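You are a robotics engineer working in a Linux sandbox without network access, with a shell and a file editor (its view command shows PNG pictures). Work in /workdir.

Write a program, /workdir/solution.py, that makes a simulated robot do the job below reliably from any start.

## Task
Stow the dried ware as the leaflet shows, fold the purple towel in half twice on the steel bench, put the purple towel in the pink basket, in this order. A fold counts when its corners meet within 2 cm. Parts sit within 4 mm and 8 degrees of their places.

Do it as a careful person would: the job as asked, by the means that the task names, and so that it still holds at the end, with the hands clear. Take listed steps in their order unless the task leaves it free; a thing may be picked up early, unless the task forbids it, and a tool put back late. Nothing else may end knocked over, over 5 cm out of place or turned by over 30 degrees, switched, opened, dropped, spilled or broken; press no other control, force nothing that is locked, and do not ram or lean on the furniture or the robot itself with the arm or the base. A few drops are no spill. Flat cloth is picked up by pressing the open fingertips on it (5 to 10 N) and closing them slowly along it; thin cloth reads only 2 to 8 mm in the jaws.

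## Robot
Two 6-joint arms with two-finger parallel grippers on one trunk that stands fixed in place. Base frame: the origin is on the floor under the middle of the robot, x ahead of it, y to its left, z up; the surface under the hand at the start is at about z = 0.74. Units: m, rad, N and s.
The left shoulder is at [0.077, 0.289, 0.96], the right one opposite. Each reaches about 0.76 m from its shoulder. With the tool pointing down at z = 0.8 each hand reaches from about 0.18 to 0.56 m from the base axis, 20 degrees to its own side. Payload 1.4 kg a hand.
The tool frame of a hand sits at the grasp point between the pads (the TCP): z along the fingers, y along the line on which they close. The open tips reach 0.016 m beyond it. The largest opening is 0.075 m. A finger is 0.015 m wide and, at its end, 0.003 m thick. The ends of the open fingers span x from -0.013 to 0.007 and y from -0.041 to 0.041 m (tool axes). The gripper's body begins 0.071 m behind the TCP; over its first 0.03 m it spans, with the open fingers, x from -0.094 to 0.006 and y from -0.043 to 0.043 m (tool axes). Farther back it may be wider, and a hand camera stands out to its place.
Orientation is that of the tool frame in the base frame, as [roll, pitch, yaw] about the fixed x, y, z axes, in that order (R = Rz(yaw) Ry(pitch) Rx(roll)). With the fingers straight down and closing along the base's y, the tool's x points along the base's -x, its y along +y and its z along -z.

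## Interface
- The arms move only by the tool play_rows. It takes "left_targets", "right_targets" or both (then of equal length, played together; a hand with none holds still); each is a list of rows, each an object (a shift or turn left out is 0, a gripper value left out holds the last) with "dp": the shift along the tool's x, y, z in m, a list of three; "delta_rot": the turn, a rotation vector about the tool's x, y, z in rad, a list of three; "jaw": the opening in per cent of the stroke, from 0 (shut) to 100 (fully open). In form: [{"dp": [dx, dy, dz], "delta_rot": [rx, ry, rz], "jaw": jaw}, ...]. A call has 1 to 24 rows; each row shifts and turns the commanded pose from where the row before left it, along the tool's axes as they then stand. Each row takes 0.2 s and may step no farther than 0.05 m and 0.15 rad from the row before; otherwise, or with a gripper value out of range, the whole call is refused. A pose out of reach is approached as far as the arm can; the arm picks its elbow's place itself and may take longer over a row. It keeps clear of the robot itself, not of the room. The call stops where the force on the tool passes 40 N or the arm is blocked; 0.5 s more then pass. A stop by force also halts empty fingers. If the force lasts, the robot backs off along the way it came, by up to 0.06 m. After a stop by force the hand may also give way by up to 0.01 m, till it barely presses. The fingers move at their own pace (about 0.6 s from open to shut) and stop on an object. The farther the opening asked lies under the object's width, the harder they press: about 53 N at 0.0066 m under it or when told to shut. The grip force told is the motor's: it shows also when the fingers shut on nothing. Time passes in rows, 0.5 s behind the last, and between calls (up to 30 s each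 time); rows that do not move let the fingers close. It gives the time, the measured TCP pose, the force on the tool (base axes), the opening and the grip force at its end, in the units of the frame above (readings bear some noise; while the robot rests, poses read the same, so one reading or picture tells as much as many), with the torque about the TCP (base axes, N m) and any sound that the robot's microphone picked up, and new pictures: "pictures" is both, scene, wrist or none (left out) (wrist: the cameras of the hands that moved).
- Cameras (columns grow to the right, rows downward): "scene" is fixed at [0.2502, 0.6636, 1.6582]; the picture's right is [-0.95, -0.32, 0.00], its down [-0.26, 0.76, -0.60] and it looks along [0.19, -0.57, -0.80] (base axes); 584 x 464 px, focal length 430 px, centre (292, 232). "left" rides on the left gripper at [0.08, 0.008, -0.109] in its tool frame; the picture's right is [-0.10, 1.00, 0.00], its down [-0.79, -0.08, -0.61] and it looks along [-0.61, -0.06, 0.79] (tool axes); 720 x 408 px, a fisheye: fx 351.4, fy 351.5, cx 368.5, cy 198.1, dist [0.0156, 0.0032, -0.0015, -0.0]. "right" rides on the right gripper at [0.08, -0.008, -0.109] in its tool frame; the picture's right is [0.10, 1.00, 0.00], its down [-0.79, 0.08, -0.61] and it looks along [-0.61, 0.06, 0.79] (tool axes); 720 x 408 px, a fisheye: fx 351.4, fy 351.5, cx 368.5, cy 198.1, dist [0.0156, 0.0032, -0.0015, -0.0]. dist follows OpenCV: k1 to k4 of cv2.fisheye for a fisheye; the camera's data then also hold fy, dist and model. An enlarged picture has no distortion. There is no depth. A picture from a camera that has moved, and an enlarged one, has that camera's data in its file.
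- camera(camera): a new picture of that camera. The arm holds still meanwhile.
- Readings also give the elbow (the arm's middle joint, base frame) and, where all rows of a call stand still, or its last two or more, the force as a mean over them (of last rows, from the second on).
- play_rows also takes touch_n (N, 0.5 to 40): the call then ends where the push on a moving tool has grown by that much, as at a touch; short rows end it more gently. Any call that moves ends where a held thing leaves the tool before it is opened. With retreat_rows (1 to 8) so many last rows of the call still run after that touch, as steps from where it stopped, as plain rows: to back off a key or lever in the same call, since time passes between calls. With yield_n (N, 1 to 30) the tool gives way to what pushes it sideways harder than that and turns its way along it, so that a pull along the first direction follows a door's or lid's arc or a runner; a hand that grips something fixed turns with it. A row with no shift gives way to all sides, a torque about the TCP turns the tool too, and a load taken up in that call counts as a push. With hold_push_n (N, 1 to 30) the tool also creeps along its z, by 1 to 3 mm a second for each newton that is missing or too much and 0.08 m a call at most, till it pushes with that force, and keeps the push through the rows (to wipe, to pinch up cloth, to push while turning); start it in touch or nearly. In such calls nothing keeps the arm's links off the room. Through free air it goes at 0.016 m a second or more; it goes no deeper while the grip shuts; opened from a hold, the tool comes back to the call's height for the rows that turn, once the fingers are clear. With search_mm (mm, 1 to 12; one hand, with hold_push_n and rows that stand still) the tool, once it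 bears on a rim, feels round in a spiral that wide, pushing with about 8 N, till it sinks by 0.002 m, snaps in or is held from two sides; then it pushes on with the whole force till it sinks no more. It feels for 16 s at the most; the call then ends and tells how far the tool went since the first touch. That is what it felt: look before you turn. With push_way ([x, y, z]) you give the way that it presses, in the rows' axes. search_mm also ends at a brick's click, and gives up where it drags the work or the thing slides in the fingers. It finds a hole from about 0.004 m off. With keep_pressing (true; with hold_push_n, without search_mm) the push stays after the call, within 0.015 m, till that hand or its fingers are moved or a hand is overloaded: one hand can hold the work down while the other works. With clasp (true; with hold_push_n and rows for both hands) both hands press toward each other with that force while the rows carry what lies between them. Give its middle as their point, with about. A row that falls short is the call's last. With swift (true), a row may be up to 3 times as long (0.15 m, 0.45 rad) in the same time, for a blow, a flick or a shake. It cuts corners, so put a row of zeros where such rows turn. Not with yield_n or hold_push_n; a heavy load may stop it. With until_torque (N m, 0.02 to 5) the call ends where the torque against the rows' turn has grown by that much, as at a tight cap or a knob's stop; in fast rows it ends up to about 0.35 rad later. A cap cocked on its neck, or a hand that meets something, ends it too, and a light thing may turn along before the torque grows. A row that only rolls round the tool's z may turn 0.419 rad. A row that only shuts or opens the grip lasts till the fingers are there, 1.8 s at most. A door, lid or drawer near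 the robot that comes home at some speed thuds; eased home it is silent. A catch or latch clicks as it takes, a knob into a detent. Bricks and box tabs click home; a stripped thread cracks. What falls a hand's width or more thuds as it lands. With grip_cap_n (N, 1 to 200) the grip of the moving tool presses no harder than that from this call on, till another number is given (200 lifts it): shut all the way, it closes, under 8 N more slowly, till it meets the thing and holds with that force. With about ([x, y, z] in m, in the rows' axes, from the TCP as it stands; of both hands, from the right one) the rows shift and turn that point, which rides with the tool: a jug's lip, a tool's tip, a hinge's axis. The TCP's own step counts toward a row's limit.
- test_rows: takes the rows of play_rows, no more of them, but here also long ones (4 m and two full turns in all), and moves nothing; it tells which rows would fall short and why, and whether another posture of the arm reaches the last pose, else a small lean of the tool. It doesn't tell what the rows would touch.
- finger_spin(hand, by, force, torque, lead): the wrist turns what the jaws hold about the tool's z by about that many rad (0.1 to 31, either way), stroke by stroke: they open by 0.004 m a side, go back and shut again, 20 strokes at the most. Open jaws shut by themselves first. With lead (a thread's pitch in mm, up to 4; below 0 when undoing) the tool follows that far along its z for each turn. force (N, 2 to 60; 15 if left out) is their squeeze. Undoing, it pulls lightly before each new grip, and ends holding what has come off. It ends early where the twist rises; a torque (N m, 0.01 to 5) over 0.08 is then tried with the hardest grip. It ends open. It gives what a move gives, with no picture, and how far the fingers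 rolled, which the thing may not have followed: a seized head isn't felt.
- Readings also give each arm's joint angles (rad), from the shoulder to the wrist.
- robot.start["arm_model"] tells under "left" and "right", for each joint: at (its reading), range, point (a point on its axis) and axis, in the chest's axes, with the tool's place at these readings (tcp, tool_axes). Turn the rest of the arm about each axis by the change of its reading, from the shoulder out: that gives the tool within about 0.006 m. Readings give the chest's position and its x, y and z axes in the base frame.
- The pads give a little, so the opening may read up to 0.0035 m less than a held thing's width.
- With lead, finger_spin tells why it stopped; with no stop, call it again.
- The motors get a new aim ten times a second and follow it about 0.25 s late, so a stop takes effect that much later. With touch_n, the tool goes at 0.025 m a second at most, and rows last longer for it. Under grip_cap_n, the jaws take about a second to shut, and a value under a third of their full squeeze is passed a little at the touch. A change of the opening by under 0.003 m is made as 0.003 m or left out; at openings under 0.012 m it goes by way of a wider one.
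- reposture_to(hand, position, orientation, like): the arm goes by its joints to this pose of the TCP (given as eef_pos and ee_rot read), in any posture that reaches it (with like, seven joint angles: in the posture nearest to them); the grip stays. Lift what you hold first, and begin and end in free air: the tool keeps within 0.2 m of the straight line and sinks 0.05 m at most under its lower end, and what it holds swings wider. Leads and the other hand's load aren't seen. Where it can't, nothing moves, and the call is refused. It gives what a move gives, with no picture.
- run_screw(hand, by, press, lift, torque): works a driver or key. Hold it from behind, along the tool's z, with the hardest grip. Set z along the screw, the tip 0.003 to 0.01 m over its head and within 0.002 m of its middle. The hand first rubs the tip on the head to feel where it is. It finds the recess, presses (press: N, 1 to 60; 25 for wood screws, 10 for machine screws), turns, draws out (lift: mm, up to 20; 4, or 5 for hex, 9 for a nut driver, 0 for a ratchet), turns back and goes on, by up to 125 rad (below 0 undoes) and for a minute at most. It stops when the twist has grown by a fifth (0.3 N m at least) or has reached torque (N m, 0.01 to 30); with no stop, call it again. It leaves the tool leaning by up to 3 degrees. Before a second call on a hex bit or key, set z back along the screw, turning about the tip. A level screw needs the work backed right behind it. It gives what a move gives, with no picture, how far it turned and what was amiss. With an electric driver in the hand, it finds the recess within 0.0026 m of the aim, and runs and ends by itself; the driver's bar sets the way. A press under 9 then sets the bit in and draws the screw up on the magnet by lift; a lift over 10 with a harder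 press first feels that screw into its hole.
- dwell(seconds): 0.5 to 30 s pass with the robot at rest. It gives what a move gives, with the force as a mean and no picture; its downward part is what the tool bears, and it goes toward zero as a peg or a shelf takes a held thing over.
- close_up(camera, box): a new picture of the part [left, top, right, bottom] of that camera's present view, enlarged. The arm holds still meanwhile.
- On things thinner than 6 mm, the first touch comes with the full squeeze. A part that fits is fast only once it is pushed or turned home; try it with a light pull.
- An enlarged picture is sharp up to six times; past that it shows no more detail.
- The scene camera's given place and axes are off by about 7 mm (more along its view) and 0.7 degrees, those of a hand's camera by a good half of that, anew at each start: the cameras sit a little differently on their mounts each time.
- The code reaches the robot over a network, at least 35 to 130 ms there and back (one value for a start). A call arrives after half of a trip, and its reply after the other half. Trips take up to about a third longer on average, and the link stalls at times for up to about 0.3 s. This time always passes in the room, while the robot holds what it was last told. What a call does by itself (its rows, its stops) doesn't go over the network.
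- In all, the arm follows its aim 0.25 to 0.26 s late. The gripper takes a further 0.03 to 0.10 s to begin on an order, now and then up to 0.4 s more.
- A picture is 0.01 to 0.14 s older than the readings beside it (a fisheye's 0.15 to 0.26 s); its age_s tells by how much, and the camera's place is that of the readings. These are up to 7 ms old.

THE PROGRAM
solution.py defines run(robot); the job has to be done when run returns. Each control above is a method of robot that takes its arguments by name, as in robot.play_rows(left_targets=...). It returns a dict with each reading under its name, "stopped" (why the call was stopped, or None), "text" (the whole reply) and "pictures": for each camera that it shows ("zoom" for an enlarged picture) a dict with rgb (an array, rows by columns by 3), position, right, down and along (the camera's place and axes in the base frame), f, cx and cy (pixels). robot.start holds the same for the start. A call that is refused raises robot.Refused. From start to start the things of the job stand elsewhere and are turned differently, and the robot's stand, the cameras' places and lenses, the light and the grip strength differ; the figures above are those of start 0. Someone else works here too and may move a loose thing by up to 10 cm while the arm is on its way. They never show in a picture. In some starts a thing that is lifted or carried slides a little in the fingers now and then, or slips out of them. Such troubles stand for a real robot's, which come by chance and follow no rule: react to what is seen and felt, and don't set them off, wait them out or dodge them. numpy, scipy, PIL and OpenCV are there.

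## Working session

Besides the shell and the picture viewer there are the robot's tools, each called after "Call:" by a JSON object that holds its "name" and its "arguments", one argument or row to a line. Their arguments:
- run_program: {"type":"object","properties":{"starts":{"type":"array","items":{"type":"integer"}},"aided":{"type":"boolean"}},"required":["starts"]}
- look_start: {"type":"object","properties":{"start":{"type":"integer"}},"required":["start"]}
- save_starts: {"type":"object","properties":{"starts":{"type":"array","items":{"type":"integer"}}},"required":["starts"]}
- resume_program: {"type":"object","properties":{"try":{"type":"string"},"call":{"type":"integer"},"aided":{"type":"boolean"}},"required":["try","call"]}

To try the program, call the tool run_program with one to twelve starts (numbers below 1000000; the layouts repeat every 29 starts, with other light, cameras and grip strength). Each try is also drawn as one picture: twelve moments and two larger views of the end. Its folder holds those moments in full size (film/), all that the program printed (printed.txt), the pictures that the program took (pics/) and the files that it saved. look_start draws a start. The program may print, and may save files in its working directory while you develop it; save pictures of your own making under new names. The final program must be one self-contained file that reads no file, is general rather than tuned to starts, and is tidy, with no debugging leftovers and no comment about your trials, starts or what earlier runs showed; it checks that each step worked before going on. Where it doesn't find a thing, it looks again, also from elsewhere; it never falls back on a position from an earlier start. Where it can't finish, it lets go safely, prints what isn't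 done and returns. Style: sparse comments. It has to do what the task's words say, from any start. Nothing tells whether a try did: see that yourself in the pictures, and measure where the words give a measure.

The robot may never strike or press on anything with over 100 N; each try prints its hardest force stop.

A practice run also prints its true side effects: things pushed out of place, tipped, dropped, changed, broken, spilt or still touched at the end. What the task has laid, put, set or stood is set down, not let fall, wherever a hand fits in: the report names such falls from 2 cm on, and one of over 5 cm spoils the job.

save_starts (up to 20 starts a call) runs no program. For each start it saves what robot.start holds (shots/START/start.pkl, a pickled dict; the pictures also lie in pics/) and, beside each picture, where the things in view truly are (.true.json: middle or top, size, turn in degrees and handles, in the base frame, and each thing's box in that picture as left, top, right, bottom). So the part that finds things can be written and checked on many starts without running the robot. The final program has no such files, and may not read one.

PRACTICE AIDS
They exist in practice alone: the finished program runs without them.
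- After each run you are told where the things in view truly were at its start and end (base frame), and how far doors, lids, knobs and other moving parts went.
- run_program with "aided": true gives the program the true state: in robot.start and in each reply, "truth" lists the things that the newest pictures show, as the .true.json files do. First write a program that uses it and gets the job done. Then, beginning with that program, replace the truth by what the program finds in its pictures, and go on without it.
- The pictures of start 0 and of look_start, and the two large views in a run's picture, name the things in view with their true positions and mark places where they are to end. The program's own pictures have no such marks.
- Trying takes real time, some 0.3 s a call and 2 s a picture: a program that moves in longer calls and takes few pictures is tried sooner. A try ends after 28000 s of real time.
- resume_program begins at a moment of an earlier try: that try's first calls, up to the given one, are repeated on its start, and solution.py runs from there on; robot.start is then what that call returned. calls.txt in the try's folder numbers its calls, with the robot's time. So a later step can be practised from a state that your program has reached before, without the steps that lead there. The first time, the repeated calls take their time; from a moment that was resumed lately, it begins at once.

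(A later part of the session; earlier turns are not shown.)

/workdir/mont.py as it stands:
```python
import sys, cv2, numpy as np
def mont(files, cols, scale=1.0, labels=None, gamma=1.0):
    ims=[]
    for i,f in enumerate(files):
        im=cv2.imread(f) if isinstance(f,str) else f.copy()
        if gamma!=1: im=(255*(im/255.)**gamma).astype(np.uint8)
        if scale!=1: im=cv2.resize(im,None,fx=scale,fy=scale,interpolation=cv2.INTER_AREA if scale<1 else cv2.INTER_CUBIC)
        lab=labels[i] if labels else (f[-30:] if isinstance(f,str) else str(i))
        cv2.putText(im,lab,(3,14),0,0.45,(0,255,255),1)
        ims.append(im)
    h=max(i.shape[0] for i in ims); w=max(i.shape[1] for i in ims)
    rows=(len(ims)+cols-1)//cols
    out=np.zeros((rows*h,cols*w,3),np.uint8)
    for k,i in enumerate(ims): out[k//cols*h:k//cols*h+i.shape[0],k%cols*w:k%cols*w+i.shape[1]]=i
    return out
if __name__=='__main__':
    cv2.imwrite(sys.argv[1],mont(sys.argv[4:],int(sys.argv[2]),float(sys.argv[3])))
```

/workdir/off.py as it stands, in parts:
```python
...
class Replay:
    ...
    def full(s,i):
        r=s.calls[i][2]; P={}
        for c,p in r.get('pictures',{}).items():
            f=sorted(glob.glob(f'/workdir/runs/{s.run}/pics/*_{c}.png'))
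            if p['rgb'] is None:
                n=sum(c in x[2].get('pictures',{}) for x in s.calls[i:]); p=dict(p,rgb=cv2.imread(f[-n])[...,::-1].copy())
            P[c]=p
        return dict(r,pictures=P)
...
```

```bash
cd /workdir && cat src/c_sight.py
```

```text
# How red, green and blue change from the inside of an edge to its outside.
ANY, BRIGHTER, DARKER = vec(0, 0, 0), vec(0.33, 0.33, 0.33), vec(-0.33, -0.33, -0.33)
INTO_BLUE, OUT_OF_BLUE = vec(-1.3, 0, 0.8), vec(1.3, 0, -0.8)


def wire(points, sense=ANY, tube=0.0):
    """Outline rows (point, tangent, sense, tube radius) along a chain of points, the inside to its left."""
    a, b = np.asarray(points[:-1], float), np.asarray(points[1:], float)
    return np.c_[(a + b) / 2, unit(b - a), np.tile(np.r_[sense, tube], (len(a), 1))]


def line(a, b, sense=ANY, tube=0.0, step=0.012):
    return wire(np.linspace(a, b, max(1, round(np.linalg.norm(np.subtract(b, a)) / step)) + 1), sense, tube)


def rod(a, b, tube, step=0.012):
    return np.r_[line(a, b, ANY, tube, step), line(b, a, ANY, tube, step)]


def circle(radius, z, sense=ANY, tube=0.0, count=48):
    a = np.linspace(0, 2 * np.pi, count + 1)
    r = radius / np.cos(np.pi / count)
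    return wire(np.c_[r * np.cos(a), r * np.sin(a), np.full(len(a), z)], sense, tube)


def oblong(length, width, z, corner, sense=ANY, tube=0.0, step=0.015):
    x, y = length / 2, width / 2
    ends = [((x, corner - y), (x, y - corner)), ((x - corner, y), (corner - x, y)),
            ((-x, y - corner), (-x, corner - y)), ((corner - x, -y), (x - corner, -y))]
    return np.concatenate([line(at(a, z), at(b, z), sense, tube, step) for a, b in ends])


def finger_outline(gap):
    rows = []
    for s in (1, -1):
        points = (FINGER + vec(0, gap / 2, 0)) * (1, s, 1)
        rows += [line(a, b, BRIGHTER, step=0.003) for a, b in zip(points[::s][:-1], points[::s][1:])]
    return np.concatenate(rows)


FINGER = np.array([[77, 168, -400], [73, 114, -260], [64, 66, -120], [64, 41, 20], [52, 25, 160], [52, 0, 160],
                   [-51, 0, 160], [-153, 0, 60], [-388, 0, -300]]) * 1e-4
FINGER_HULL = np.r_[FINGER, np.array([[8, 21, -52], [8, 24, -68], [8, 0, -72], [-60, 0, -68], [-30, 22, -68]]) * 1e-3]
PALM_HULL = np.array([[x, y, z] for x in (0.006, -0.1) for y in (-0.052, 0.052) for z in (-0.068, -0.13)])


class Kind:
    """A sort of thing: its outline about the middle of its foot, the finer one that shows from close by,
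    and the discs (radius, height) by which it hides others."""

    def __init__(self, name, outline, foot=BENCH, discs=(), detail=None, size=(0, 0)):
        self.name, self.outline, self.foot, self.discs = name, outline, foot, discs
        self.detail = outline if detail is None else detail
        self.radius, self.height = discs[0] if discs else size


def basin(name, radius, height, floor):
    """A steel basin shows both sides of its rim's bead, its flange's inner edge and rings on its floor."""
    flange = circle(radius - 0.0098, height - 0.002)
    outline = np.r_[circle(radius, height, BRIGHTER, -0.0012), circle(radius, height, DARKER, 0.0012, 24),
                    flange[::2], circle(floor, 0.0014, DARKER)]
    detail = np.r_[circle(radius, height, ANY, -0.0012), circle(radius, height, ANY, 0.0012), flange, circle(floor, 0.0014),
                   circle(1.113 * floor, 0.0052)[::2], circle(0.44 * floor, 0.0014)[::2], circle(0.531 * floor, 0.0014)[::2]]
    return Kind(name, outline, TRAY_FLOOR, ((radius + 0.001, height + 0.001), (0.75 * radius, height / 2), (floor, 0)), detail)


def moved(rows, p, R):
    return np.c_[p + rows[:, :3] @ R.T, rows[:, 3:6] @ R.T, rows[:, 6:]]


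def cup_outline(count):
    return moved(circle(CUP_RADIUS, 0, count=count), CUP_AT, CUP_AXES)


def ladle_outline(step):
    corners = np.r_[HANDLE * (1, -1, 1), HANDLE[::-1]]
    a = np.linspace(0, 2 * np.pi, round(0.08 / step) + 1)
    handle = [line(p, q, step=step) for p, q in zip(corners[:-1], corners[1:])]
    handle.append(wire(np.c_[0.008 * np.cos(a), 0.0046 * np.sin(a), 0 * a]))
    return np.r_[moved(np.concatenate(handle), HOLE, HANDLE_AXES), cup_outline(round(0.3 / step))]


TRAY_FLOOR = BENCH + 0.004
BOWL = Kind("bowl", circle(0.0582, 0.0525, INTO_BLUE), TRAY_FLOOR, ((0.061, 0.053), (0.053, 0.03), (0.036, 0.008)),
            circle(0.0593, 0.0525, INTO_BLUE, -0.001, 96))
SMALL_BASIN = basin("small basin", 0.0777, 0.0493, 0.0439)
LARGE_BASIN = basin("large basin", 0.0916, 0.0546, 0.0513)
RING = Kind("ring", np.r_[circle(0.0572, 0.0075, DARKER), circle(0.0615, 0.0085, BRIGHTER)])
# The stand's axes have their origin in the ring.
POSTS = [(vec(0.075, y, 0.01), vec(0.075, y, 0.26)) for y in (-0.102, -0.337)]
RAIL = vec(0.075, -0.116, 0.275), vec(0.075, -0.323, 0.275)
PEGS = [(vec(0.075, y, 0.275), vec(0.019, y, 0.281)) for y in (-0.137, -0.217, -0.297)]
STAND = Kind("stand", np.concatenate([RING.outline, *[rod(a, b, 0.005, 0.018) for a, b in (*POSTS, RAIL)],
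                                      *[rod(0.8 * a + 0.2 * b, b, 0.002, 0.007) for a, b in PEGS],
                                      line((-0.0988, 0.09, 0.003), (-0.0988, -0.34, 0.003), BRIGHTER, step=0.015)]))
# A ladle's axes are those in which it lies, with the origin under its cup and x toward its hole.
CUP_AT, CUP_AXES, CUP_RADIUS = vec(0, 0, 0.0232), about((0, 1, 0), 20.5), 0.0361
HOLE, HANDLE_AXES = vec(0.2063, 0, 0.003), about((0, 1, 0), 2.7)
HANDLE = np.array([[-168, 80, 0], [-158, 50, 0], [-95, 51, 0], [-70, 65, 0], [-45, 86, 0], [-25, 99, 0], [-8, 104, 0],
                   [8, 101, 0], [12.3, 75, 0], [14.1, 25, 0]]) * (1e-3, 1e-4, 0)
CUP = Kind("cup", cup_outline(32))
LADLE = Kind("ladle", ladle_outline(0.012), TRAY_FLOOR, detail=ladle_outline(0.004), size=(0.037, 0.036))
TRAY = Kind("tray", oblong(0.33, 0.31, 0.006, 0.02, OUT_OF_BLUE, 0.005))
ON_BENCH, ROUND = vec(0.1, 0.1, 0.0005, 1e-5, 1e-5, 0.3), vec(0.1, 0.1, 0.0005, 1e-5, 1e-5, 1e-5)
LOOSE = vec(0.1, 0.1, 0.02, 0.06, 0.06, 1e-5)


class Thing:
    """Something seen; x is its shift and turn, in a frame (pivot, axes), from where it was first taken to be."""

    def __init__(self, kind, p, R=None, spread=ROUND, frame=None):
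        self.kind, self.outline, self.landmark = kind, kind.outline, True
        self.base = np.asarray(p, float), np.eye(3) if R is None else R
        self.origin, self.axes = frame or (self.base[0], np.eye(3))
        self.x, self.mean, self.spread = np.zeros(6), np.zeros(6), spread

    @property
    def pivot(self):
        return self.origin + self.axes @ self.x[:3]

    @property
    def p(self):
        return self.pivot + turn(self.axes @ self.x[3:]) @ (self.base[0] - self.origin)

    @property
    def R(self):
        return turn(self.axes @ self.x[3:]) @ self.base[1]

    @property
    def tilt(self):
        return np.degrees(np.arccos(min(self.R[2, 2], 1)))

    @property
    def twists(self):
        return twists(self.pivot, self.axes)

    def point(self, *local):
        return self.p + self.R @ vec(*local)


def tints(rgb):
    """Red and blue against green, as logarithms, less the camera's cast, which the grey things show."""
    r, g, b = np.moveaxis(np.log(cv2.GaussianBlur(rgb, (0, 0), 1).astype(np.float32) + 4), -1, 0)
    red, blue = r - g, b - g
    grey = (g > 3.7) & (np.maximum(r, b) < 5.5) & (abs(red - blue) < 0.55) & (abs(red + blue) < 0.3)
    return [tint - np.median(np.r_[tint[grey], 0]) for tint in (red, blue)]


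def purple(rgb):
    """Where the towel shows; seen at a slant, it has a pale sheen."""
    red, blue = tints(rgb)
    deep = ndimage.binary_opening((red > 0.18) & (blue > 0.42) & (blue > red + 0.1), np.ones((3, 3)))
    pale = ndimage.binary_closing((red > 0.03) & (red + blue > 0.28) & (blue > red - 0.12), np.ones((5, 5)))
    return ndimage.binary_dilation(deep, iterations=20, mask=ndimage.binary_erosion(pale, np.ones((5, 5)), border_value=1))


def pink(rgb):
    red, blue = tints(rgb)
    return ndimage.binary_opening((red > 0.28) & (red > blue + 0.1) & (blue > -0.04) & (rgb[..., 0] > 35), np.ones((3, 3)))


def grid(*ranges):
    """All mixes of up to six ranges (half width, step) as rows of shift and turn."""
    axes = [np.arange(-round(r[0] / r[1]), round(r[0] / r[1]) + 1) * r[1] if r else [0.0] for r in ranges]
    return np.stack(np.meshgrid(*axes, *[[0.0]] * (6 - len(axes)), indexing="ij"), -1).reshape(-1, 6)


def twists(p, R=np.eye(3)):
    """Velocity at the origin and spin for shifts along, and turns about, the axes R at p."""
    return np.block([[R, np.cross(p, R.T).T], [np.zeros((3, 3)), R]])


class View(Camera):
    """A hand's picture; x is the slack in the arm's joints when it was taken."""

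    SLACK = np.radians([0.12, 0.1, 0.12, 0.2, 0.15, 0.15])

    def __init__(self, data, arm):
        super().__init__(data)
        self.arm, self.q, self.gap = arm, arm.q, arm.gap
        self.load = arm.chain.load(self.q, arm.burden)
        self.x, self.mean, self.spread = np.zeros(6), np.zeros(6), self.SLACK
        self.zoom = self.f[0] / 351
        self.grain = max(1.0, self.zoom / 2)
        self.image = cv2.GaussianBlur(self.rgb.astype(np.float32), (0, 0), 0.7 * self.grain)
        self.marks, self.maps = {}, {}
        self.update()
        self.mask()

    def update(self):
        arm = self.arm
        frames = arm.chain.frames(self.q + arm.bent(self.load, self.x))
        t, R = frames[-1]
        self.hand = p, R = arm.placed(t + R @ Chain.TCP_AT, R @ Chain.TCP_AXES)
        mp, mR = arm.camera_in_hand()
        self.p, self.R = p + R @ mp, R @ mR
        points, axes = arm.placed(np.array([t + r @ c for (t, r), c in zip(frames, Chain.AXIS_AT)]),
                                  np.array([r @ a for (_, r), a in zip(frames, arm.chain.axes)]).T)
        joints = np.r_[np.cross(points, axes.T).T, axes]
        self.twists = np.c_[joints, twists(arm.foot + arm.x[6:9])[:, :5], twists(self.p, R),
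                            joints[:, 1:4] * self.load[1:4], joints]

    def mask(self, margin=4):
        """Works out which pixels the gripper leaves clear."""
        clear = np.ones(self.rgb.shape[:2], np.uint8)
        for hull in [(FINGER_HULL + vec(0, self.gap / 2, 0)) * (1, s, 1) for s in (1, -1)] + [PALM_HULL]:
            points = np.concatenate([(hull[:, None] * t + hull * (1 - t)).reshape(-1, 3) for t in (0.25, 0.5, 1)])
            pixels = self.project(self.hand[0] + points @ self.hand[1].T).clip(-5000, 5000)
            cv2.fillConvexPoly(clear, cv2.convexHull(pixels.astype(np.int32)), 0)
        if self.dist is not None:
            rows, columns = np.indices(clear.shape)
            clear[np.hypot(columns - self.centre[0], rows - self.centre[1]) > 385] = 0
        self.room = cv2.distanceTransform(np.pad(clear, 1), cv2.DIST_L2, 3)[1:-1, 1:-1] / self.zoom - margin

    def shed(self):
        """Frees the picture; the traced edges stay."""
        self.data = self.rgb = self.image = self.room = self.maps = None

    def frame_of(self, thing):
        return self.hand if thing.kind is FINGERS else (thing.p, thing.R)

    def edges(self, thing, rows):
        """Where outline rows lie in the room, as this camera sees them."""
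        p, R = self.frame_of(thing)
        P, T = p + rows[:, :3] @ R.T, rows[:, 3:6] @ R.T
        return P + rows[:, 9:] * unit(np.cross(P - self.p, T)), T

    def hidden(self, P, things):
        out = np.zeros(len(P), bool)
        for thing in things:
            eye, local = (self.p - thing.p) @ thing.R, (P - thing.p) @ thing.R
            for radius, z in thing.kind.discs:
                t = (z - eye[2]) / np.minimum(local[:, 2] - eye[2], -1e-6)
                out |= (t > 0) & (t < 1) & (np.linalg.norm((eye + t[:, None] * (local - eye))[:, :2], axis=1) < radius + 0.003)
        return out

    def edge_map(self, sense, tolerance):
        """At half size and for 16 directions: how clear an edge of this sense lies within tolerance."""
        key = (*sense, tolerance)
        if key not in self.maps:
            small = cv2.GaussianBlur(cv2.resize(self.image, None, fx=0.5, fy=0.5, interpolation=cv2.INTER_AREA),
                                     (0, 0), 0.5 * self.grain)
            level = cv2.blur(small, (5, 5)) + 15
            slope = (cv2.Sobel(small, -1, 1, 0) + 1j * cv2.Sobel(small, -1, 0, 1)) / (8 * level)
            g = slope @ sense.astype(np.float32) if sense.any() else np.sqrt((slope ** 2).mean(-1))
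            strength = np.abs(g) ** 2 / (np.abs(g) ** 2 + 0.035 ** 2)
            size = 1 + 2 * round(tolerance * self.zoom / 2)
            disc = cv2.getStructuringElement(cv2.MORPH_ELLIPSE, (size, size))
            layers = []
            for a in np.arange(16) * np.pi / 8:
                c = np.cos(np.angle(g) - a)
                layers.append(cv2.dilate((255 * strength * (c.clip(0) if sense.any() else c) ** 12).astype(np.uint8), disc))
            self.maps[key] = np.array(layers)
        return self.maps[key]

    def tried(self, thing, rows, trials):
        """Pixels and directions of outline rows for each trial (shift, turn) of a thing."""
        P, T = self.edges(thing, rows)
        R = Rotation.from_rotvec(trials[:, 3:] @ thing.axes.T).as_matrix().transpose(0, 2, 1)
        moved = thing.pivot + trials[:, None, :3] @ thing.axes.T + (P - thing.pivot) @ R
        u = self.project(moved)
        return u, unit(self.project(moved + 1e-4 * T @ R) - u)

    def sharpness(self, thing, rows, trials):
        """For each trial: how steeply the picture changes across the outline, from 0 to 1."""
        if "slopes" not in self.maps:
            level = np.log(self.image + 15) * self.grain / 8
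            self.maps["slopes"] = cv2.Sobel(level, -1, 1, 0), cv2.Sobel(level, -1, 0, 1)
        u, t = self.tried(thing, rows, trials)
        g = sample(self.maps["slopes"][1], u) * t[..., :1] - sample(self.maps["slopes"][0], u) * t[..., 1:]
        m = np.where(rows[:, 6:9].any(1), (g * rows[:, 6:9]).sum(-1).clip(0), np.sqrt((g ** 2).mean(-1)))
        return (m / (m + 0.04)).mean(1)

    def polish(self, thing, others=(), first=1500):
        """Searches a thing's spread for the sharpest fit of its fine outline; gives how far that fit stands out."""
        chance, spread = np.random.default_rng(0), thing.spread
        for count in (first, *[250] * 9):
            rows = self.visible(thing, others, thing.kind.detail)
            if len(rows) < 0.17 * len(thing.kind.detail):
                return 0.0
            trials = np.r_[np.zeros((1, 6)), chance.normal(size=(count, 6)) * spread]
            score = np.concatenate([self.sharpness(thing, rows, part) for part in np.array_split(trials, count // 800 + 1)])
            best = (300 * score - (((thing.x + trials - thing.mean) / thing.spread) ** 2).sum(1) / 2).argmax()
            thing.x = thing.x + trials[best]
            spread = spread * (0.4 if count == first else 0.7)
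        around = chance.normal(size=(100, 6)) * (0.008, 0.008, 0.008, 0, 0, 0)
        return score[best] - np.median(self.sharpness(thing, rows, around))

    def votes(self, thing, trials, tolerance=3, most=48, least=0.4):
        """For each trial (shift, turn) of a thing: the share of its outline that lies on edges."""
        rows = thing.outline[::int(np.ceil(len(thing.outline) / most))]
        out = []
        for part in np.array_split(trials, len(trials) // 2000 + 1):
            u, t = self.tried(thing, rows, part)
            way = np.round(np.arctan2(t[..., 0], -t[..., 1]) * 8 / np.pi).astype(int) % 16
            x, y = np.moveaxis(u.clip(0, self.size - 1).astype(int), -1, 0)
            seen = self.sees(u) & ((self.room[y, x] > 0) | (thing.kind is FINGERS))
            score = np.zeros(seen.shape)
            for sense in np.unique(rows[:, 6:9], axis=0):
                k = (rows[:, 6:9] == sense).all(1)
                score[:, k] = self.edge_map(sense, tolerance)[way[:, k], y[:, k] // 2, x[:, k] // 2] / 255
            out.append((score * seen).sum(1) / np.maximum(seen.sum(1) + 0.08 * len(rows), least * len(rows)))
        return np.concatenate(out)

    def visible(self, thing, others=(), rows=None):
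        """The rows of a thing's outline that this picture can show."""
        rows = thing.outline if rows is None else rows
        P, _ = self.edges(thing, rows)
        u = self.project(P)
        seen = self.sees(u, 4)
        if thing.kind is not FINGERS:
            seen &= (sample(self.room, u) > 0) & ~self.hidden(P, [o for o in others if o is not thing])
            for radius, z in thing.kind.discs[:1]:
                eye, local = (self.p - thing.p) @ thing.R, rows[:, :3]
                cross = eye + (z - eye[2]) / np.minimum(local[:, 2:] - eye[2], -1e-6) * (local - eye)
                seen &= (local[:, 2] > z - 0.01) | (np.linalg.norm(cross[:, :2], axis=1) < radius - 0.012)
        return rows[seen]

    def profiles(self, thing, reach, others=()):
        """Edge strength across each visible outline point, at half-pixel steps out to reach."""
        rows = self.visible(thing, others)
        P, T = self.edges(thing, rows)
        u = self.project(P)
        t = unit(self.project(P + 1e-4 * T) - u)
        n = t[:, ::-1] * (-1, 1)
        half = int(np.ceil(2 * reach * self.zoom / self.grain)) + 2
        steps = np.arange(-half, half + 1) * 0.5 * self.grain
        along = vec(-2, -1, 0, 1, 2)[:, None] * self.grain
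        shades = sample(self.image, u[:, None, None] + steps[:, None, None] * n[:, None, None]
                        + along * t[:, None, None]).mean(2)
        slope = (shades[:, 2:] - shades[:, :-2]) / (ndimage.uniform_filter1d(shades, 17, axis=1)[:, 1:-1] + 15)
        sense = rows[:, None, 6:9]
        score = np.where(sense.any(-1), (slope * sense).sum(-1), np.sqrt((slope ** 2).mean(-1)))
        return rows, u, n, steps[1:-1], score

    def trace(self, thing, reach, others=()):
        """The edges found near a thing's outline, and how many were looked for."""
        rows, u, n, steps, score = self.profiles(thing, reach, others)
        a, b, c = score[:, :-2], score[:, 1:-1], score[:, 2:]
        worth = np.where((b >= a) & (b > c) & (b > 0.018), b / (np.abs(b) + 0.15), 0)
        worth = worth * np.exp(-(steps[1:-1] / (reach * self.zoom)) ** 2)
        i, k = np.arange(len(u)), worth.argmax(1)
        a, b, c, found = a[i, k], b[i, k], c[i, k], worth[i, k] > 0
        offset = steps[k + 1] + 0.25 * self.grain * (a - c) / np.minimum(a - 2 * b + c, -1e-9)
        return (rows[found], (u + offset[:, None] * n)[found], n[found]), len(rows)

    def misfit(self, thing, marks):
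        """Misfit of traced edges (fisheye pixels) and its change with the thing's motion."""
        rows, u, n = marks
        P, _ = self.edges(thing, rows)
        seen = self.project(P + np.r_[np.zeros((1, 3)), 1e-5 * np.eye(3)][:, None])
        across = ((seen - u) * n).sum(-1) / self.zoom
        g = (across[1:] - across[0]).T / 1e-5
        return across[0], np.c_[g, np.cross(P, g)]

    def normal_equations(self, thing, marks, scale):
        r, W = self.misfit(thing, marks)
        w = 1 / (1 + (r / scale) ** 2) ** 2 / (0.25 * max(scale, 1) ** 2) / (1 + len(r) / 12)
        return W.T @ (W * w[:, None]), W.T @ (r * w)

    def fit(self, thing, reaches=(8, 4, 2, 2), others=()):
        """Fits one thing to this picture; gives the share of its visible outline that agrees, and that size."""
        for reach in reaches:
            marks, count = self.trace(thing, reach, others)
            for _ in range(2):
                A, b = self.normal_equations(thing, marks, 0.6 * reach)
                T = thing.twists * thing.spread
                thing.x -= thing.spread * np.linalg.solve(T.T @ A @ T + np.eye(6),
                                                          T.T @ b + (thing.x - thing.mean) / thing.spread)
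        return self.agreement(thing, others)

    def agreement(self, thing, others=()):
        marks, count = self.trace(thing, 2, others)
        return (np.abs(self.misfit(thing, marks)[0]) < 1).sum() / max(count, 1), count / len(thing.outline)

    def spot(self, kind, around, span, spread, others=(), step=0.006, heights=None, turns=None, R=None, most=8):
        """Things of a kind within span of a place, each fitted to this picture: (agreement, thing), best first."""
        probe = Thing(kind, around, R)
        trials = grid((span, step), (span, step), heights, None, None, turns)
        places = probe.p + trials[:, :3]
        trials = trials[(np.linalg.norm(places - self.p, axis=1) < 0.75) & self.sees(self.project(places), -80 * self.zoom)]
        if not len(trials):
            return []
        score, found = self.votes(probe, trials, 4, 32), []
        for _ in range(most):
            if score.max() < 0.3:
                break
            best = trials[score.argmax()]
            thing = Thing(kind, around, R, spread)
            thing.x, thing.mean = best.copy(), best * (1, 1, 0, 0, 0, 1)
            share, seen = self.fit(thing, others=others)
            share *= min(1, seen / 0.55)
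            score[np.linalg.norm(trials[:, :2] - best[:2], axis=1) < (0.06 if share > 0.85 else 0.02)] = 0
            found.append((share, thing))
        found.sort(key=lambda f: -f[0])
        return [f for i, f in enumerate(found) if all(dist(f[1].p, g[1].p) > 0.03 for g in found[:i])]

    def align(self, things, others, doubt):
        """Turns the camera, by up to doubt (rad), till known things lie on their edges."""
        parts = []
        for thing in things:
            rows = self.visible(thing, others)
            P, T = self.edges(thing, rows)
            parts.append(np.c_[P - self.p, T, rows[:, 6:9], np.zeros(len(P))])
        rows = np.concatenate(parts + [np.zeros((0, 10))])
        if len(rows) < 20:
            return
        whole = Thing(Kind("all", rows), self.p, spread=np.r_[[0.2 * doubt] * 3, [doubt] * 3])
        trials = grid(None, None, None, *[(doubt, 0.012)] * 3)
        score = self.votes(whole, trials, 4, 120, 0.8) * (1 - 0.05 * (trials ** 2).sum(1) / doubt ** 2)
        whole.x = trials[score.argmax()].copy()
        self.fit(whole, (8, 5, 3, 2) if doubt > 0.03 else (5, 3, 2))
        self.p, self.R = self.p - whole.R.T @ whole.x[:3], whole.R.T @ self.R


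FINGERS = Kind("fingers", None)


def adjust(views, scales=(1.0, 1.0)):
    """Fits the arms' calibrations and the things' places to all traced edges at once."""
    blocks = list(dict.fromkeys([b for view in views for b in (view.arm, view, *view.marks)]))
    ends = np.cumsum([len(b.x) for b in blocks])
    index = {b: np.arange(end - len(b.x), end) for b, end in zip(blocks, ends)}
    for scale in scales:
        H = np.eye(ends[-1])
        g = np.concatenate([(b.x - b.mean) / b.spread for b in blocks])
        for view in views:
            view.update()
            for thing, marks in view.marks.items():
                A, b = view.normal_equations(thing, marks, scale)
                T = np.c_[-view.twists, thing.twists] * np.r_[view.arm.spread, view.spread, thing.spread]
                if thing.kind is FINGERS:
                    T[:, :11] = T[:, 17:] = 0
                i = np.r_[index[view.arm], index[view], index[thing]]
                H[np.ix_(i, i)] += T.T @ A @ T
                g[i] += T.T @ b
        step = np.linalg.solve(H, g)
        for b in blocks:
            b.x = b.x - b.spread * step[index[b]]
    for view in views:
        view.update()
```

```bash
cd /workdir && cat src/d_room.py | sed -n 1,250p; sed -n 1,175p src/e_ware.py
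```

```text
WARE = {BOWL: BOWLS, LARGE_BASIN: 1, SMALL_BASIN: 1}
SURE = {BOWL: 0.62, SMALL_BASIN: 0.42, LARGE_BASIN: 0.42}
CLEAR = {BOWL: 0.47, SMALL_BASIN: 0.21, LARGE_BASIN: 0.21, LADLE: 0.25}
STANDING, ASKEW = vec(0.004, 0.004, 0.001, 0.015, 0.015, 1e-5), vec(0.004, 0.004, 0.005, 0.08, 0.08, 1e-5)


def hand_points(p, R, gap):
    """Points on a hand's outside: those of the fingers, and those of its body and camera."""
    finger = np.array([[0, 3, 16], [6, 7, -12], [-22, 5, -12], [8, 17, -40], [-38, 12, -40], [8, 24, -68], [-50, 22, -68]]) * 1e-3
    body = [(x, y, z) for x in (0.006, -0.045, -0.094) for y in (-0.05, 0, 0.05) for z in (-0.07, -0.11)]
    body += [(x, y, z) for x in (0.05, 0.098) for y in (-0.024, 0.024) for z in (-0.095, -0.135)]
    body += [(x, y, z) for x in (-0.005, -0.085) for y in (-0.04, 0.04) for z in (-0.17, -0.24)]
    fingers = np.concatenate([(finger + vec(0, gap / 2, 0)) * (1, s, 1) for s in (1, -1)])
    return p + fingers @ R.T, p + np.array(body) @ R.T


class Room:
    """What the cameras have shown: things that stand still serve as landmarks for the arms' calibration."""

    def __init__(self, body):
        self.body, self.robot = body, body.robot
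        self.views, self.things = [], []
        self.fixed, self.stand, self.left_bound = 0, None, np.inf
        self.cloth = np.zeros((0, 2))

    def all_of(self, kind):
        return [t for t in self.things if t.kind is kind]

    def snap(self, arm):
        return View(self.robot.camera(camera=arm.side)["pictures"][arm.side], arm)

    def mark(self, view, reach, others=()):
        others = [*self.things, *others]
        for thing in self.things:
            view.marks.pop(thing, None)
            if thing.landmark and np.linalg.norm(thing.p - view.p) < 0.8:
                marks, count = view.trace(thing, reach, others)
                close = (np.abs(view.misfit(thing, marks)[0]) < 0.5 * reach).sum()
                if close >= max(8, 0.45 * count):
                    view.marks[thing] = marks

    def take_in(self, view, doubt=0.02, others=()):
        """Adds a picture: finds where it was taken from, and improves the calibration by it."""
        view.align([t for t in self.things if t.landmark and np.linalg.norm(t.p - view.p) < 0.8], [*self.things, *others], doubt)
        self.mark(view, 3, others)
        for old in self.views[:-6] if self.fixed else ():
            old.shed()
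        self.views = self.views[:self.fixed] + self.views[self.fixed:][-30:] + [view]
        adjust(self.views, (30, 10, 3, 1) if doubt > 0.03 else (6, 2))
        self.mark(view, 2, others)
        adjust(self.views, (1,))
        view.arm.slack = view.x
        return view

    def look(self, arm, others=()):
        return self.take_in(self.snap(arm), others=others)

    def locate(self, view, kind, around, span=0.14):
        """A vessel that is not on the list, at or near a place, as this picture shows it; or None."""
        seen = Thing(kind, around, spread=STANDING)
        if view.polish(seen, self.things) > CLEAR[kind] and seen.tilt < 3.5 and self.free(seen.p, 0.09):
            return seen
        for _, guess in view.spot(kind, at(around, BENCH + 0.01), span, LOOSE, self.things, heights=(0.01, 0.01), most=5):
            seen = Thing(kind, guess.p, guess.R, ASKEW)
            if self.free(seen.p, 0.09) and view.polish(seen, self.things) > CLEAR[kind]:
                return seen
        return None

    def ground(self, p, radius):
        """The height of the flat support under a disc; None if the disc lies over an edge or the towel."""
        if len(self.cloth) and np.linalg.norm(self.cloth - p[:2], axis=1).min() < radius + 0.015:
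            return None
        plates = [(t, vec(0, 0, 0), vec(0.17, 0.16), TRAY_FLOOR) for t in self.all_of(TRAY)]
        for thing, middle, half, z in [*plates, (self.stand, vec(0, -0.1245, 0), vec(0.098, 0.2225), BENCH + 0.005)]:
            beyond = (np.abs((p - thing.p) @ thing.R - middle)[:2] - half).max()
            if beyond < radius + 0.004:
                return z if beyond < -radius - 0.012 else None
        return BENCH

    def clearance(self, points, skip=()):
        """About how far the nearest of these points stays from the bench and what stands on it."""
        gaps = [points[:, 2] - BENCH - 0.008, np.maximum(points[:, 0] - 0.11, np.abs(points[:, 1]) - 0.24),
                self.left_bound - points[:, 1]]
        for thing in self.things:
            if thing.kind.radius and thing not in skip:
                gaps.append(np.maximum(np.linalg.norm((points - thing.p)[:, :2], axis=1) - thing.kind.radius,
                                       points[:, 2] - thing.p[2] - thing.kind.height))
        local = (points - self.stand.p) @ self.stand.R
        for a, b in (*POSTS, RAIL, *PEGS):
            t = ((local - a) @ (b - a) / ((b - a) @ (b - a))).clip(0, 1)
            gaps.append(np.linalg.norm(local - a - t[:, None] * (b - a), axis=1) - 0.015)
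        return np.min(gaps)

    def find_fingers(self, view):
        """The fingers' outline tells how the camera sits on its mount."""
        arm, fingers = view.arm, Thing(FINGERS, np.zeros(3))
        fingers.outline = finger_outline(view.gap)
        if not any(v.arm is arm for v in self.views):
            trials = grid(*[(0.0135, 0.0015)] * 3)
            arm.x[11:14] -= trials[view.votes(fingers, trials, 2).argmax(), :3] @ view.hand[1]
            view.update()
        view.marks[fingers] = view.trace(fingers, 3)[0]
        view.mask()

    def explore(self, view):
        """Takes in a picture of an arm that is not calibrated yet, and the bowls that it shows."""
        count = sum(v.arm is view.arm and len(v.marks) > 1 for v in self.views)
        self.find_fingers(view)
        if count:
            self.take_in(view, (0.08, 0.06, 0.045)[min(count, 3) - 1])
        else:
            self.views.append(view)
        if len(self.all_of(BOWL)) < BOWLS or not count:
            spotted = view.spot(BOWL, at(view.p + 0.25 * view.R[:, 2], TRAY_FLOOR), 0.35, LOOSE, self.things,
                                step=0.008, heights=(0.02, 0.02))
            bowls = [Thing(BOWL, t.p, t.R, ASKEW) for share, t in spotted if share > 0.7 and np.linalg.norm(t.p - view.p) < 0.5]
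            clear = [view.polish(bowl, self.things) for bowl in bowls]
            for bowl, score in zip(bowls, clear):
                # A basin's bright floor looks much like a bowl, but its edge is less clear.
                if score > max(CLEAR[BOWL], 0.87 * max(clear)) and self.free(bowl.p, 0.11):
                    marks = view.trace(bowl, 2, self.things)[0]
                    self.things.append(Thing(BOWL, at(bowl.p, TRAY_FLOOR)))
                    view.marks[self.things[-1]] = marks
            adjust(self.views, (30, 10, 3, 1))
        view.maps = {}

    def free(self, places, room):
        out = np.ones(np.shape(places)[:-1], bool)
        for thing in self.things:
            if thing.kind.discs:
                out &= np.linalg.norm((places - thing.p)[..., :2], axis=-1) > room
        return out

    def vote(self, views, kind, around, span, step=0.006, turns=None, R=None, room=0.0):
        """The best place for a thing by several pictures, fitted to them; with its agreement."""
        thing = Thing(kind, at(around, kind.foot), R, ROUND if turns is None else ON_BENCH)
        trials = grid((span[0], step), (span[1], step), None, None, None, turns)
        trials = trials[self.free(thing.p + trials[:, :3], room)]
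        places, score = thing.p + trials[:, :3], np.zeros(len(trials))
        for view in views:
            near = np.linalg.norm(places - view.p, axis=1) < 0.6
            near &= view.sees(view.project(places), -1000 * np.abs(kind.outline[:, :2]).max())
            if near.any():
                score[near] += np.maximum(view.votes(thing, trials[near], 4, 32) - 0.25, 0)
        best = 0.0, np.zeros(6)
        for _ in range(3):
            thing.x = thing.mean = trials[score.argmax()]
            score[np.linalg.norm(trials[:, :2] - thing.x[:2], axis=1) < 2.5 * step] = 0
            best = max(best, (self.refit(views, thing), thing.x), key=lambda f: f[0])
        share, thing.x = best
        thing.mean = thing.x * (1, 1, 0, 0, 0, 1)
        return thing, share

    def refit(self, views, thing, reaches=(10, 6, 3, 2)):
        """Fits one thing to several pictures; gives the share of its visible outline that agrees."""
        views = [v for v in views if np.linalg.norm(thing.p - v.p) < 0.6]
        for reach in reaches:
            traced = [(v, v.trace(thing, reach, self.things)[0]) for v in views]
            for _ in range(2):
                sums = [v.normal_equations(thing, marks, 0.6 * reach) for v, marks in traced]
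                A, b = sum(s[0] for s in sums) + np.zeros((6, 6)), sum(s[1] for s in sums) + np.zeros(6)
                T = thing.twists * thing.spread
                thing.x = thing.x - thing.spread * np.linalg.solve(
                    T.T @ A @ T + np.eye(6), T.T @ b + (thing.x - thing.mean) / thing.spread)
        return self.agreement(views, thing)

    def agreement(self, views, thing):
        shares = np.array([v.agreement(thing, self.things) for v in views if np.linalg.norm(thing.p - v.p) < 0.6] + [(0, 0.1)])
        return shares[:, 0] @ shares[:, 1] / max(shares[:, 1].sum(), 0.6)

    def forget(self, thing):
        self.things.remove(thing)
        for view in self.views:
            view.marks.pop(thing, None)

    def take_stock(self):
        """Drops what was wrongly taken for a bowl, and seeks missing ware in the pictures so far."""
        for bowl in self.all_of(BOWL):
            if self.agreement(self.views, bowl) < 0.45:
                self.forget(bowl)
        for kind, count in WARE.items():
            while len(self.all_of(kind)) < count and self.seek(kind, (0.4, -0.1), (0.26, 0.66), SURE[kind], room=0.115):
                pass
        return all(len(self.all_of(kind)) >= count for kind, count in WARE.items())

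    def settle(self):
        for reach in (3, 2):
            for view in self.views:
                self.mark(view, reach)
            adjust(self.views, (reach / 2,) * 2)

    def vantage(self, arm, target, R, distance=0.3, above=20):
        """A hand's pose from which its camera sees the target just over the fingertips."""
        ray = vec(-np.sin(np.radians(38 - above)), 0, np.cos(np.radians(38 - above)))
        return target - R @ (arm.mount[0] + distance * ray), R

    def seek(self, kind, around, span, least, views=None, **search):
        """Adds a thing if the pictures so far show it clearly."""
        thing, share = self.vote(views or self.views, kind, around, span, **search)
        if share < least:
            return None
        self.things.append(thing)
        self.settle()
        return thing

    def ware_middles(self):
        """For each arm that has ware on its side: the middle of that ware."""
        places = {arm: [t.p for t in self.things if t.kind.discs and t.p[1] * arm.sign > 0] for arm in self.body.arms}
        return {arm: at(np.mean(p, axis=0), BENCH + 0.04) for arm, p in places.items() if p}

    def tour(self, poses):
        self.body.move({arm: [pose] for arm, pose in poses.items()}, rest=3, jaw=OPEN)
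        for arm in poses:
            self.explore(self.snap(arm))

    def survey(self, swing=0):
        """Finds the ware, the trays and the stand, and calibrates both arms on them; swing varies the views."""
        arms, middles = self.body.arms, {}
        for arm in arms:
            arm.x, arm.slack = arm.mean.copy(), np.zeros(6)
        for places in (((0.25, 0.24), (0.22, -0.46)), ((0.3, 0.33), (0.2, -0.58)), ((0.3, 0.15), (0.3, -0.35))):
            if len(middles) < 2:
                self.tour({arm: (at(p, 0.98), tool(0, 0, swing)) for arm, p in zip(arms, places) if arm not in middles})
                middles = self.ware_middles()
        if len(middles) < 2:
            raise Again("no bowls were found")
        for tilt, roll, distance in ((22, -75, 0.29), (8, 35, 0.33), (20, -20, 0.3)):
            self.tour({arm: self.vantage(arm, p, tool(arm.azimuth(p), tilt, roll * arm.sign + swing), distance)
                       for arm, p in middles.items()})
            self.take_stock()
            middles.update(self.ware_middles())
        for arm, p in middles.items():
            self.seek(TRAY, p, (0.12, 0.12), 0.6, [v for v in self.views if v.arm is arm], step=0.008, turns=(0.2, 0.05))
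        middle = np.mean([p[1] for p in middles.values()])
        self.tour({arm: (vec(0.37, middle + 0.17 * arm.sign, 0.96), tool(-20 * arm.sign, 15, swing)) for arm in arms})
        ring, share = self.vote(self.views[-4:], RING, (0.6, middle), (0.15, 0.3), room=0.12)
        if share > 0.5:
            self.stand = self.seek(STAND, ring.p, (0.003, 0.003), 0.3, step=0.003, turns=(0.3, 0.01))
        rich = min(sum(v.arm is arm and len(v.marks) > 3 for v in self.views) for arm in arms)
        if self.stand is None or len(self.all_of(BOWL)) < BOWLS - 1 or rich < 3:
            raise Again("the stand and the ware were not found")
        self.fixed = len(self.views)
        self.left_bound = max(t.p[1] for t in self.all_of(BOWL)) + 0.095
        cloth = np.concatenate([v.on_level(np.argwhere(purple(v.rgb)[::4, ::4])[:, ::-1] * 4, BENCH + 0.01)[:, :2]
                                for v in self.views[-2:]])
        self.cloth = cloth[np.linalg.norm(cloth - np.median(cloth, axis=0), axis=1) < 0.22] if len(cloth) else cloth


# For a pinch on the rim: its radius and height, the slope of the wall, how deep the tips go, and the mass.
PINCH = {BOWL: (0.0595, 0.053, 22, 0.009, 0.2),
         SMALL_BASIN: (0.0745, 0.05, 42, 0.02, 0.1),
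         LARGE_BASIN: (0.0885, 0.056, 42, 0.024, 0.15)}
ORDER = [LARGE_BASIN, SMALL_BASIN] + [BOWL] * BOWLS
SEATS = 0.008, 0.012, 0.016
# The ware nests as deep as the leaflet shows only if it is turned by whole facets.
BOWL_STEP, FACET = 0.01, 22.5
# Radius and height of the rim's inner edge, and of its outer one.
RIMS = {BOWL: ((0.0575, 0.052), (0.061, 0.052)),
        SMALL_BASIN: ((0.0675, 0.0475), (0.079, 0.049)),
        LARGE_BASIN: ((0.0815, 0.053), (0.093, 0.0546))}
# How far a vessel, and a ladle, may have moved in the fingers: from the usual to a bad slide.
SLIPS = (((0.0015, 0.0012, 0.0015, 0.04, 0.04, 0.02), (0.003, 0.0015, 0.004, 0.12, 0.15, 0.03), (0.005, 0.002, 0.006, 0.12, 0.4, 0.05)),
         ((0.002, 0.0006, 0.0007, 0.03, 0.04, 0.01), (0.006, 0.001, 0.002, 0.08, 0.15, 0.03), (0.012, 0.001, 0.003, 0.15, 0.4, 0.05)))
AJAR, FORK = 0.032, 0.056
TRIES = 5


def upright(axis):
    """The least turn that makes an axis vertical."""
    return turn(unit(np.cross(axis, UP)) * np.arccos(np.clip(axis[2], -1, 1)))


def limited(v, most):
    return v * min(1, most / (np.linalg.norm(v) + 1e-12))


def pinch_pose(thing, azimuth, side, lean):
    """The hand's pose for a pinch on the rim of a vessel."""
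    radius, height, slope, depth, _ = PINCH[thing.kind]
    square = tool(azimuth + 180, slope, 90 * side)
    R = square @ about((0, 1, 0), lean)
    p = radius * heading(azimuth) + height * UP + depth * square[:, 2] - TIP * R[:, 2] + 0.003 * R[:, 0]
    tipped = upright(thing.R[:, 2]).T if thing.tilt > 2 else np.eye(3)
    return thing.p + tipped @ p, tipped @ R


class Job:
    """What the steps share: the robot, the room and ways through it."""

    def __init__(self, room):
        self.room, self.body = room, room.body

    def other(self, arm):
        return self.body.left if arm is self.body.right else self.body.right

    def nearest_arm(self, p):
        return min(self.body.arms, key=lambda arm: dist(arm.foot, p))

    def travel(self, arm, p, R, over=0.9, **options):
        """Goes up, across and down to a pose."""
        start, R0 = arm.goal()
        path = [(at(start, over), R0)] if start[2] < over - 0.01 and dist(start, p) > 0.03 else []
        if p[2] < over - 0.01 and dist(start, p) > 0.03:
            path.append((at(p, over), R))
        self.body.move({arm: [*path, (p, R)]}, **options)

    def park(self, arm, **options):
        if dist(arm.p, (0.26, 0.33 * arm.sign)) > 0.02:
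            self.travel(arm, vec(0.26, 0.33 * arm.sign, 0.97), tool(), 0.95, **options)

    def withdraw(self, arm):
        """Lets go where the hand is, and backs out along the fingers."""
        arm.burden, arm.aim = 0, arm.read_pose()
        with suppress(Again):
            self.body.grip([arm], min(arm.gap + 0.012, OPEN))
        for way in (-0.04 * arm.R[:, 2], 0.04 * UP):
            with suppress(Again):
                self.body.shift(arm, way, step=0.012)

    def in_hand(self, arm, view, held):
        """The held thing (kind, place and axes in the hand), measured anew."""
        (p, R), (kind, offset, axes) = view.hand, held
        fits = []
        for spread, first in zip(SLIPS[kind is LADLE], (2500, 12000, 30000)):
            thing = Thing(kind, p + R @ offset, R @ axes, vec(*spread), (p + 0.01 * R[:, 2], R))
            fits.append((view.polish(thing, first=first) - 0.01 * len(fits), thing))
            if fits[-1][0] > CLEAR[kind] + 0.1 * (kind is LADLE):
                break
        clear, thing = max(fits, key=lambda f: f[0])
        log('   in hand', ytru(self.room.robot.last, thing), np.round([f[0] for f in fits], 2), (thing.x[:3] * 1e3).round(1), np.degrees(thing.x[3:]).round(1), 'tilt %.1f' % thing.tilt, arm.gap)
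        if arm.gap < 0.0012 or clear < 0.6 * CLEAR[kind]:
            raise Again("it is not in the hand")
        return kind, R.T @ (thing.p - p), R.T @ thing.R

    def carried(self, arm, held):
        p, R = arm.pose
        return Thing(held[0], p + R @ held[1], R @ held[2])

    def view_of(self, arm, target, aside=0, distance=0.27):
        """Takes the hand's camera to a place from which it sees a target."""
        self.park(self.other(arm))
        for tilt in range(10, 71, 10):
            p, R = self.room.vantage(arm, target, tool(arm.azimuth(target) + aside, tilt), distance)
            if self.ease(arm, p, R, OPEN) < 1:
                self.travel(arm, p, R, 0.93, jaw=OPEN, rest=3)
                return self.room.look(arm)
        return None

    def ease(self, arm, p, R, gap, skip=(), back=0.0, spare=0.06):
        """How well a pose suits: 0 is best, above 1 it cannot be taken."""
        reach = min(arm.spare(p, R), arm.spare(p + back * UP, R))
        if reach < spare:
            return 9.0
        fingers, body = hand_points(p, R, gap)
        room = min(self.room.clearance(fingers, skip), self.room.clearance(body) - 0.004)
        inner = dist(p - 0.2 * R[:, 2], arm.foot)
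        if room < 0.002 or inner < 0.13:
            return 9.0
        trunk = np.maximum(body[:, 0] - 0.15, np.abs(body[:, 1]) - 0.24).min()
        return np.dot((0.35, 0.4, 0.2, 0.9), np.maximum(0, 1 - vec(reach / 0.3, room / 0.015, inner / 0.2, trunk / 0.03)))


class Stacking(Job):
    """Nests the basins and bowls on the stand's ring."""

    def __init__(self, room):
        super().__init__(room)
        self.stack, self.upset, self.failed, self.pinch = [], [], [], None
        self.last_seen, self.dropped = room.stand.p, False

    def offset(self, thing):
        return at(thing.point(0, 0, 0.04) - self.room.stand.p, 0)

    def seat(self):
        """Where the foot of the next vessel belongs."""
        axis, level = self.room.stand.p, len(self.stack)
        if level < 3:
            return at(axis, BENCH + SEATS[level])
        off, usual = limited(self.offset(self.stack[-1]), 0.008), BENCH + SEATS[2] + BOWL_STEP * (level - 3)
        z = usual + 0.7 * np.clip(self.stack[-1].p[2] - usual, -0.004, 0.006)
        return at(axis + off - limited(off, 0.0015), z + BOWL_STEP)

    def hover(self):
        return max([BENCH + 0.04] + [t.p[2] + t.kind.height for t in self.stack]) + 0.012

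    def plan(self, arm, thing, seat):
        """The pinch that suits both the vessel's place and its seat; None if there is none."""
        seated, home, plans = Thing(thing.kind, seat), arm.azimuth(seat) + 180, []
        for side in (1, -1):
            for lean in (0, -12, -24, -36, -45):
                there = min(self.ease(arm, *pinch_pose(seated, home + a, side, lean), 0.02, self.stack,
                                      self.hover() - seat[2], 0.12) for a in range(-90, 91, 10))
                if there < 1:
                    failed = [a for p, (a, s, _) in self.failed if s == side and dist(p, thing.p) < 0.03]
                    here, azimuth = min((self.ease(arm, *pinch_pose(thing, a, side, lean), AJAR, [thing], 0.07)
                                         + sum(abs(wrap(a - b)) < 35 for b in failed), a) for a in range(0, 360, 10))
                    plans.append((here + there + abs(lean) / 100, azimuth, side, lean))
        return min(plans)[1:] if plans and min(plans)[0] < 5 else None

    def spare_places(self, kind, near):
        """Free flat places for a vessel between the robot and the stand, the nearest first."""
        room, places = self.room, []
        for x in np.arange(0.27, room.stand.p[0] - 0.04, 0.02):
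            for y in np.arange(-0.5, 0.3, 0.02) + room.stand.p[1]:
                z = room.ground(vec(x, y, 0), kind.discs[-1][0])
                if z and all(dist((x, y), t.p) > t.kind.radius + kind.radius + 0.02 for t in room.things if t.kind.discs):
                    places.append(vec(x, y, z))
        return sorted(places, key=lambda p: dist(p, near))

    def route(self, thing):
        """The arm that takes a vessel, and where to: its seat or, if that is too far, within the other arm's reach."""
        arm, seat = self.nearest_arm(thing.p), self.seat()
        for hand in (arm, self.other(arm)):
            if self.plan(hand, thing, seat):
                return hand, seat, True
        for place in self.spare_places(thing.kind, self.other(arm).foot)[:120:4]:
            if self.plan(arm, thing, place) and self.plan(self.other(arm), Thing(thing.kind, place), seat):
                return arm, place, False
        raise GiveUp(f"a {thing.kind.name} is out of reach")

    def relocate(self, view, thing):
```

```bash
cd /workdir && cat > t60.py <<'E'
import pickle,sys,numpy as np,glob
from off import *
run,a,b=sys.argv[1],float(sys.argv[2]),float(sys.argv[3]); sc=float(sys.argv[4]) if len(sys.argv)>4 else .5
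r=Replay(run); ims=[];lab=[]
for i,(n,k,rep) in enumerate(r.calls):
    if rep.get('pictures') and a<=rep.get('time_s',0)<=b:
        for c,p in r.full(i)['pictures'].items():
            ims.append(np.ascontiguousarray(p['rgb'][::-1,::-1,::-1])); lab.append('%d %.0f'%(i,rep['time_s']))
print(lab)
cv2.imwrite('v/a.png',mont(ims[:int(sys.argv[6]) if len(sys.argv)>6 else 12],int(sys.argv[5]) if len(sys.argv)>5 else 3,sc,lab))
E
python3 t60.py 085_start143 491 700 0.7 3 24
```

```text
[]Traceback (most recent call last):
  File "/workdir/t60.py", line 10, in <module>
    cv2.imwrite('v/a.png',mont(ims[:int(sys.argv[6]) if len(sys.argv)>6 else 12],int(sys.argv[5]) if len(sys.argv)>5 else 3,sc,lab))
                          ~~~~^^^^^^^^^^^^^^^^^^^^^^^^^^^^^^^^^^^^^^^^^^^^^^^^^^^^^^^^^^^^^^^^^^^^^^^^^^^^^^^^^^^^^^^^^^^^^^^^^^^^^
  File "/workdir/mont.py", line 11, in mont
    h=max(i.shape[0] for i in ims); w=max(i.shape[1] for i in ims)
ValueError: max() iterable argument is empty
```

```bash
cd /workdir && cat > t60.py <<'E'
import pickle,sys,numpy as np,glob
from off import *
run,a,b=sys.argv[1],float(sys.argv[2]),float(sys.argv[3]); sc=float(sys.argv[4]) if len(sys.argv)>4 else .5
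r=Replay(run); ims=[];lab=[]; t=0
for i,(n,k,rep) in enumerate(r.calls):
    t=rep.get('time_s',t)
    if rep.get('pictures') and a<=t<=b:
        for c,p in r.full(i)['pictures'].items():
            ims.append(np.ascontiguousarray(p['rgb'][::-1,::-1,::-1])); lab.append('%d %.0f'%(i,t))
print(lab)
cv2.imwrite('v/a.png',mont(ims[:int(sys.argv[6]) if len(sys.argv)>6 else 12],int(sys.argv[5]) if len(sys.argv)>5 else 3,sc,lab))
E
python3 t60.py 085_start143 491 700 0.62 3 24
```

```text
['299 491', '302 498', '304 500', '306 503', '309 508', '311 522', '324 543', '326 554', '334 564', '338 574', '343 579', '348 585', '354 592', '356 597', '358 611', '360 621', '362 633', '364 646', '366 660', '368 672', '370 685', '372 694']
```

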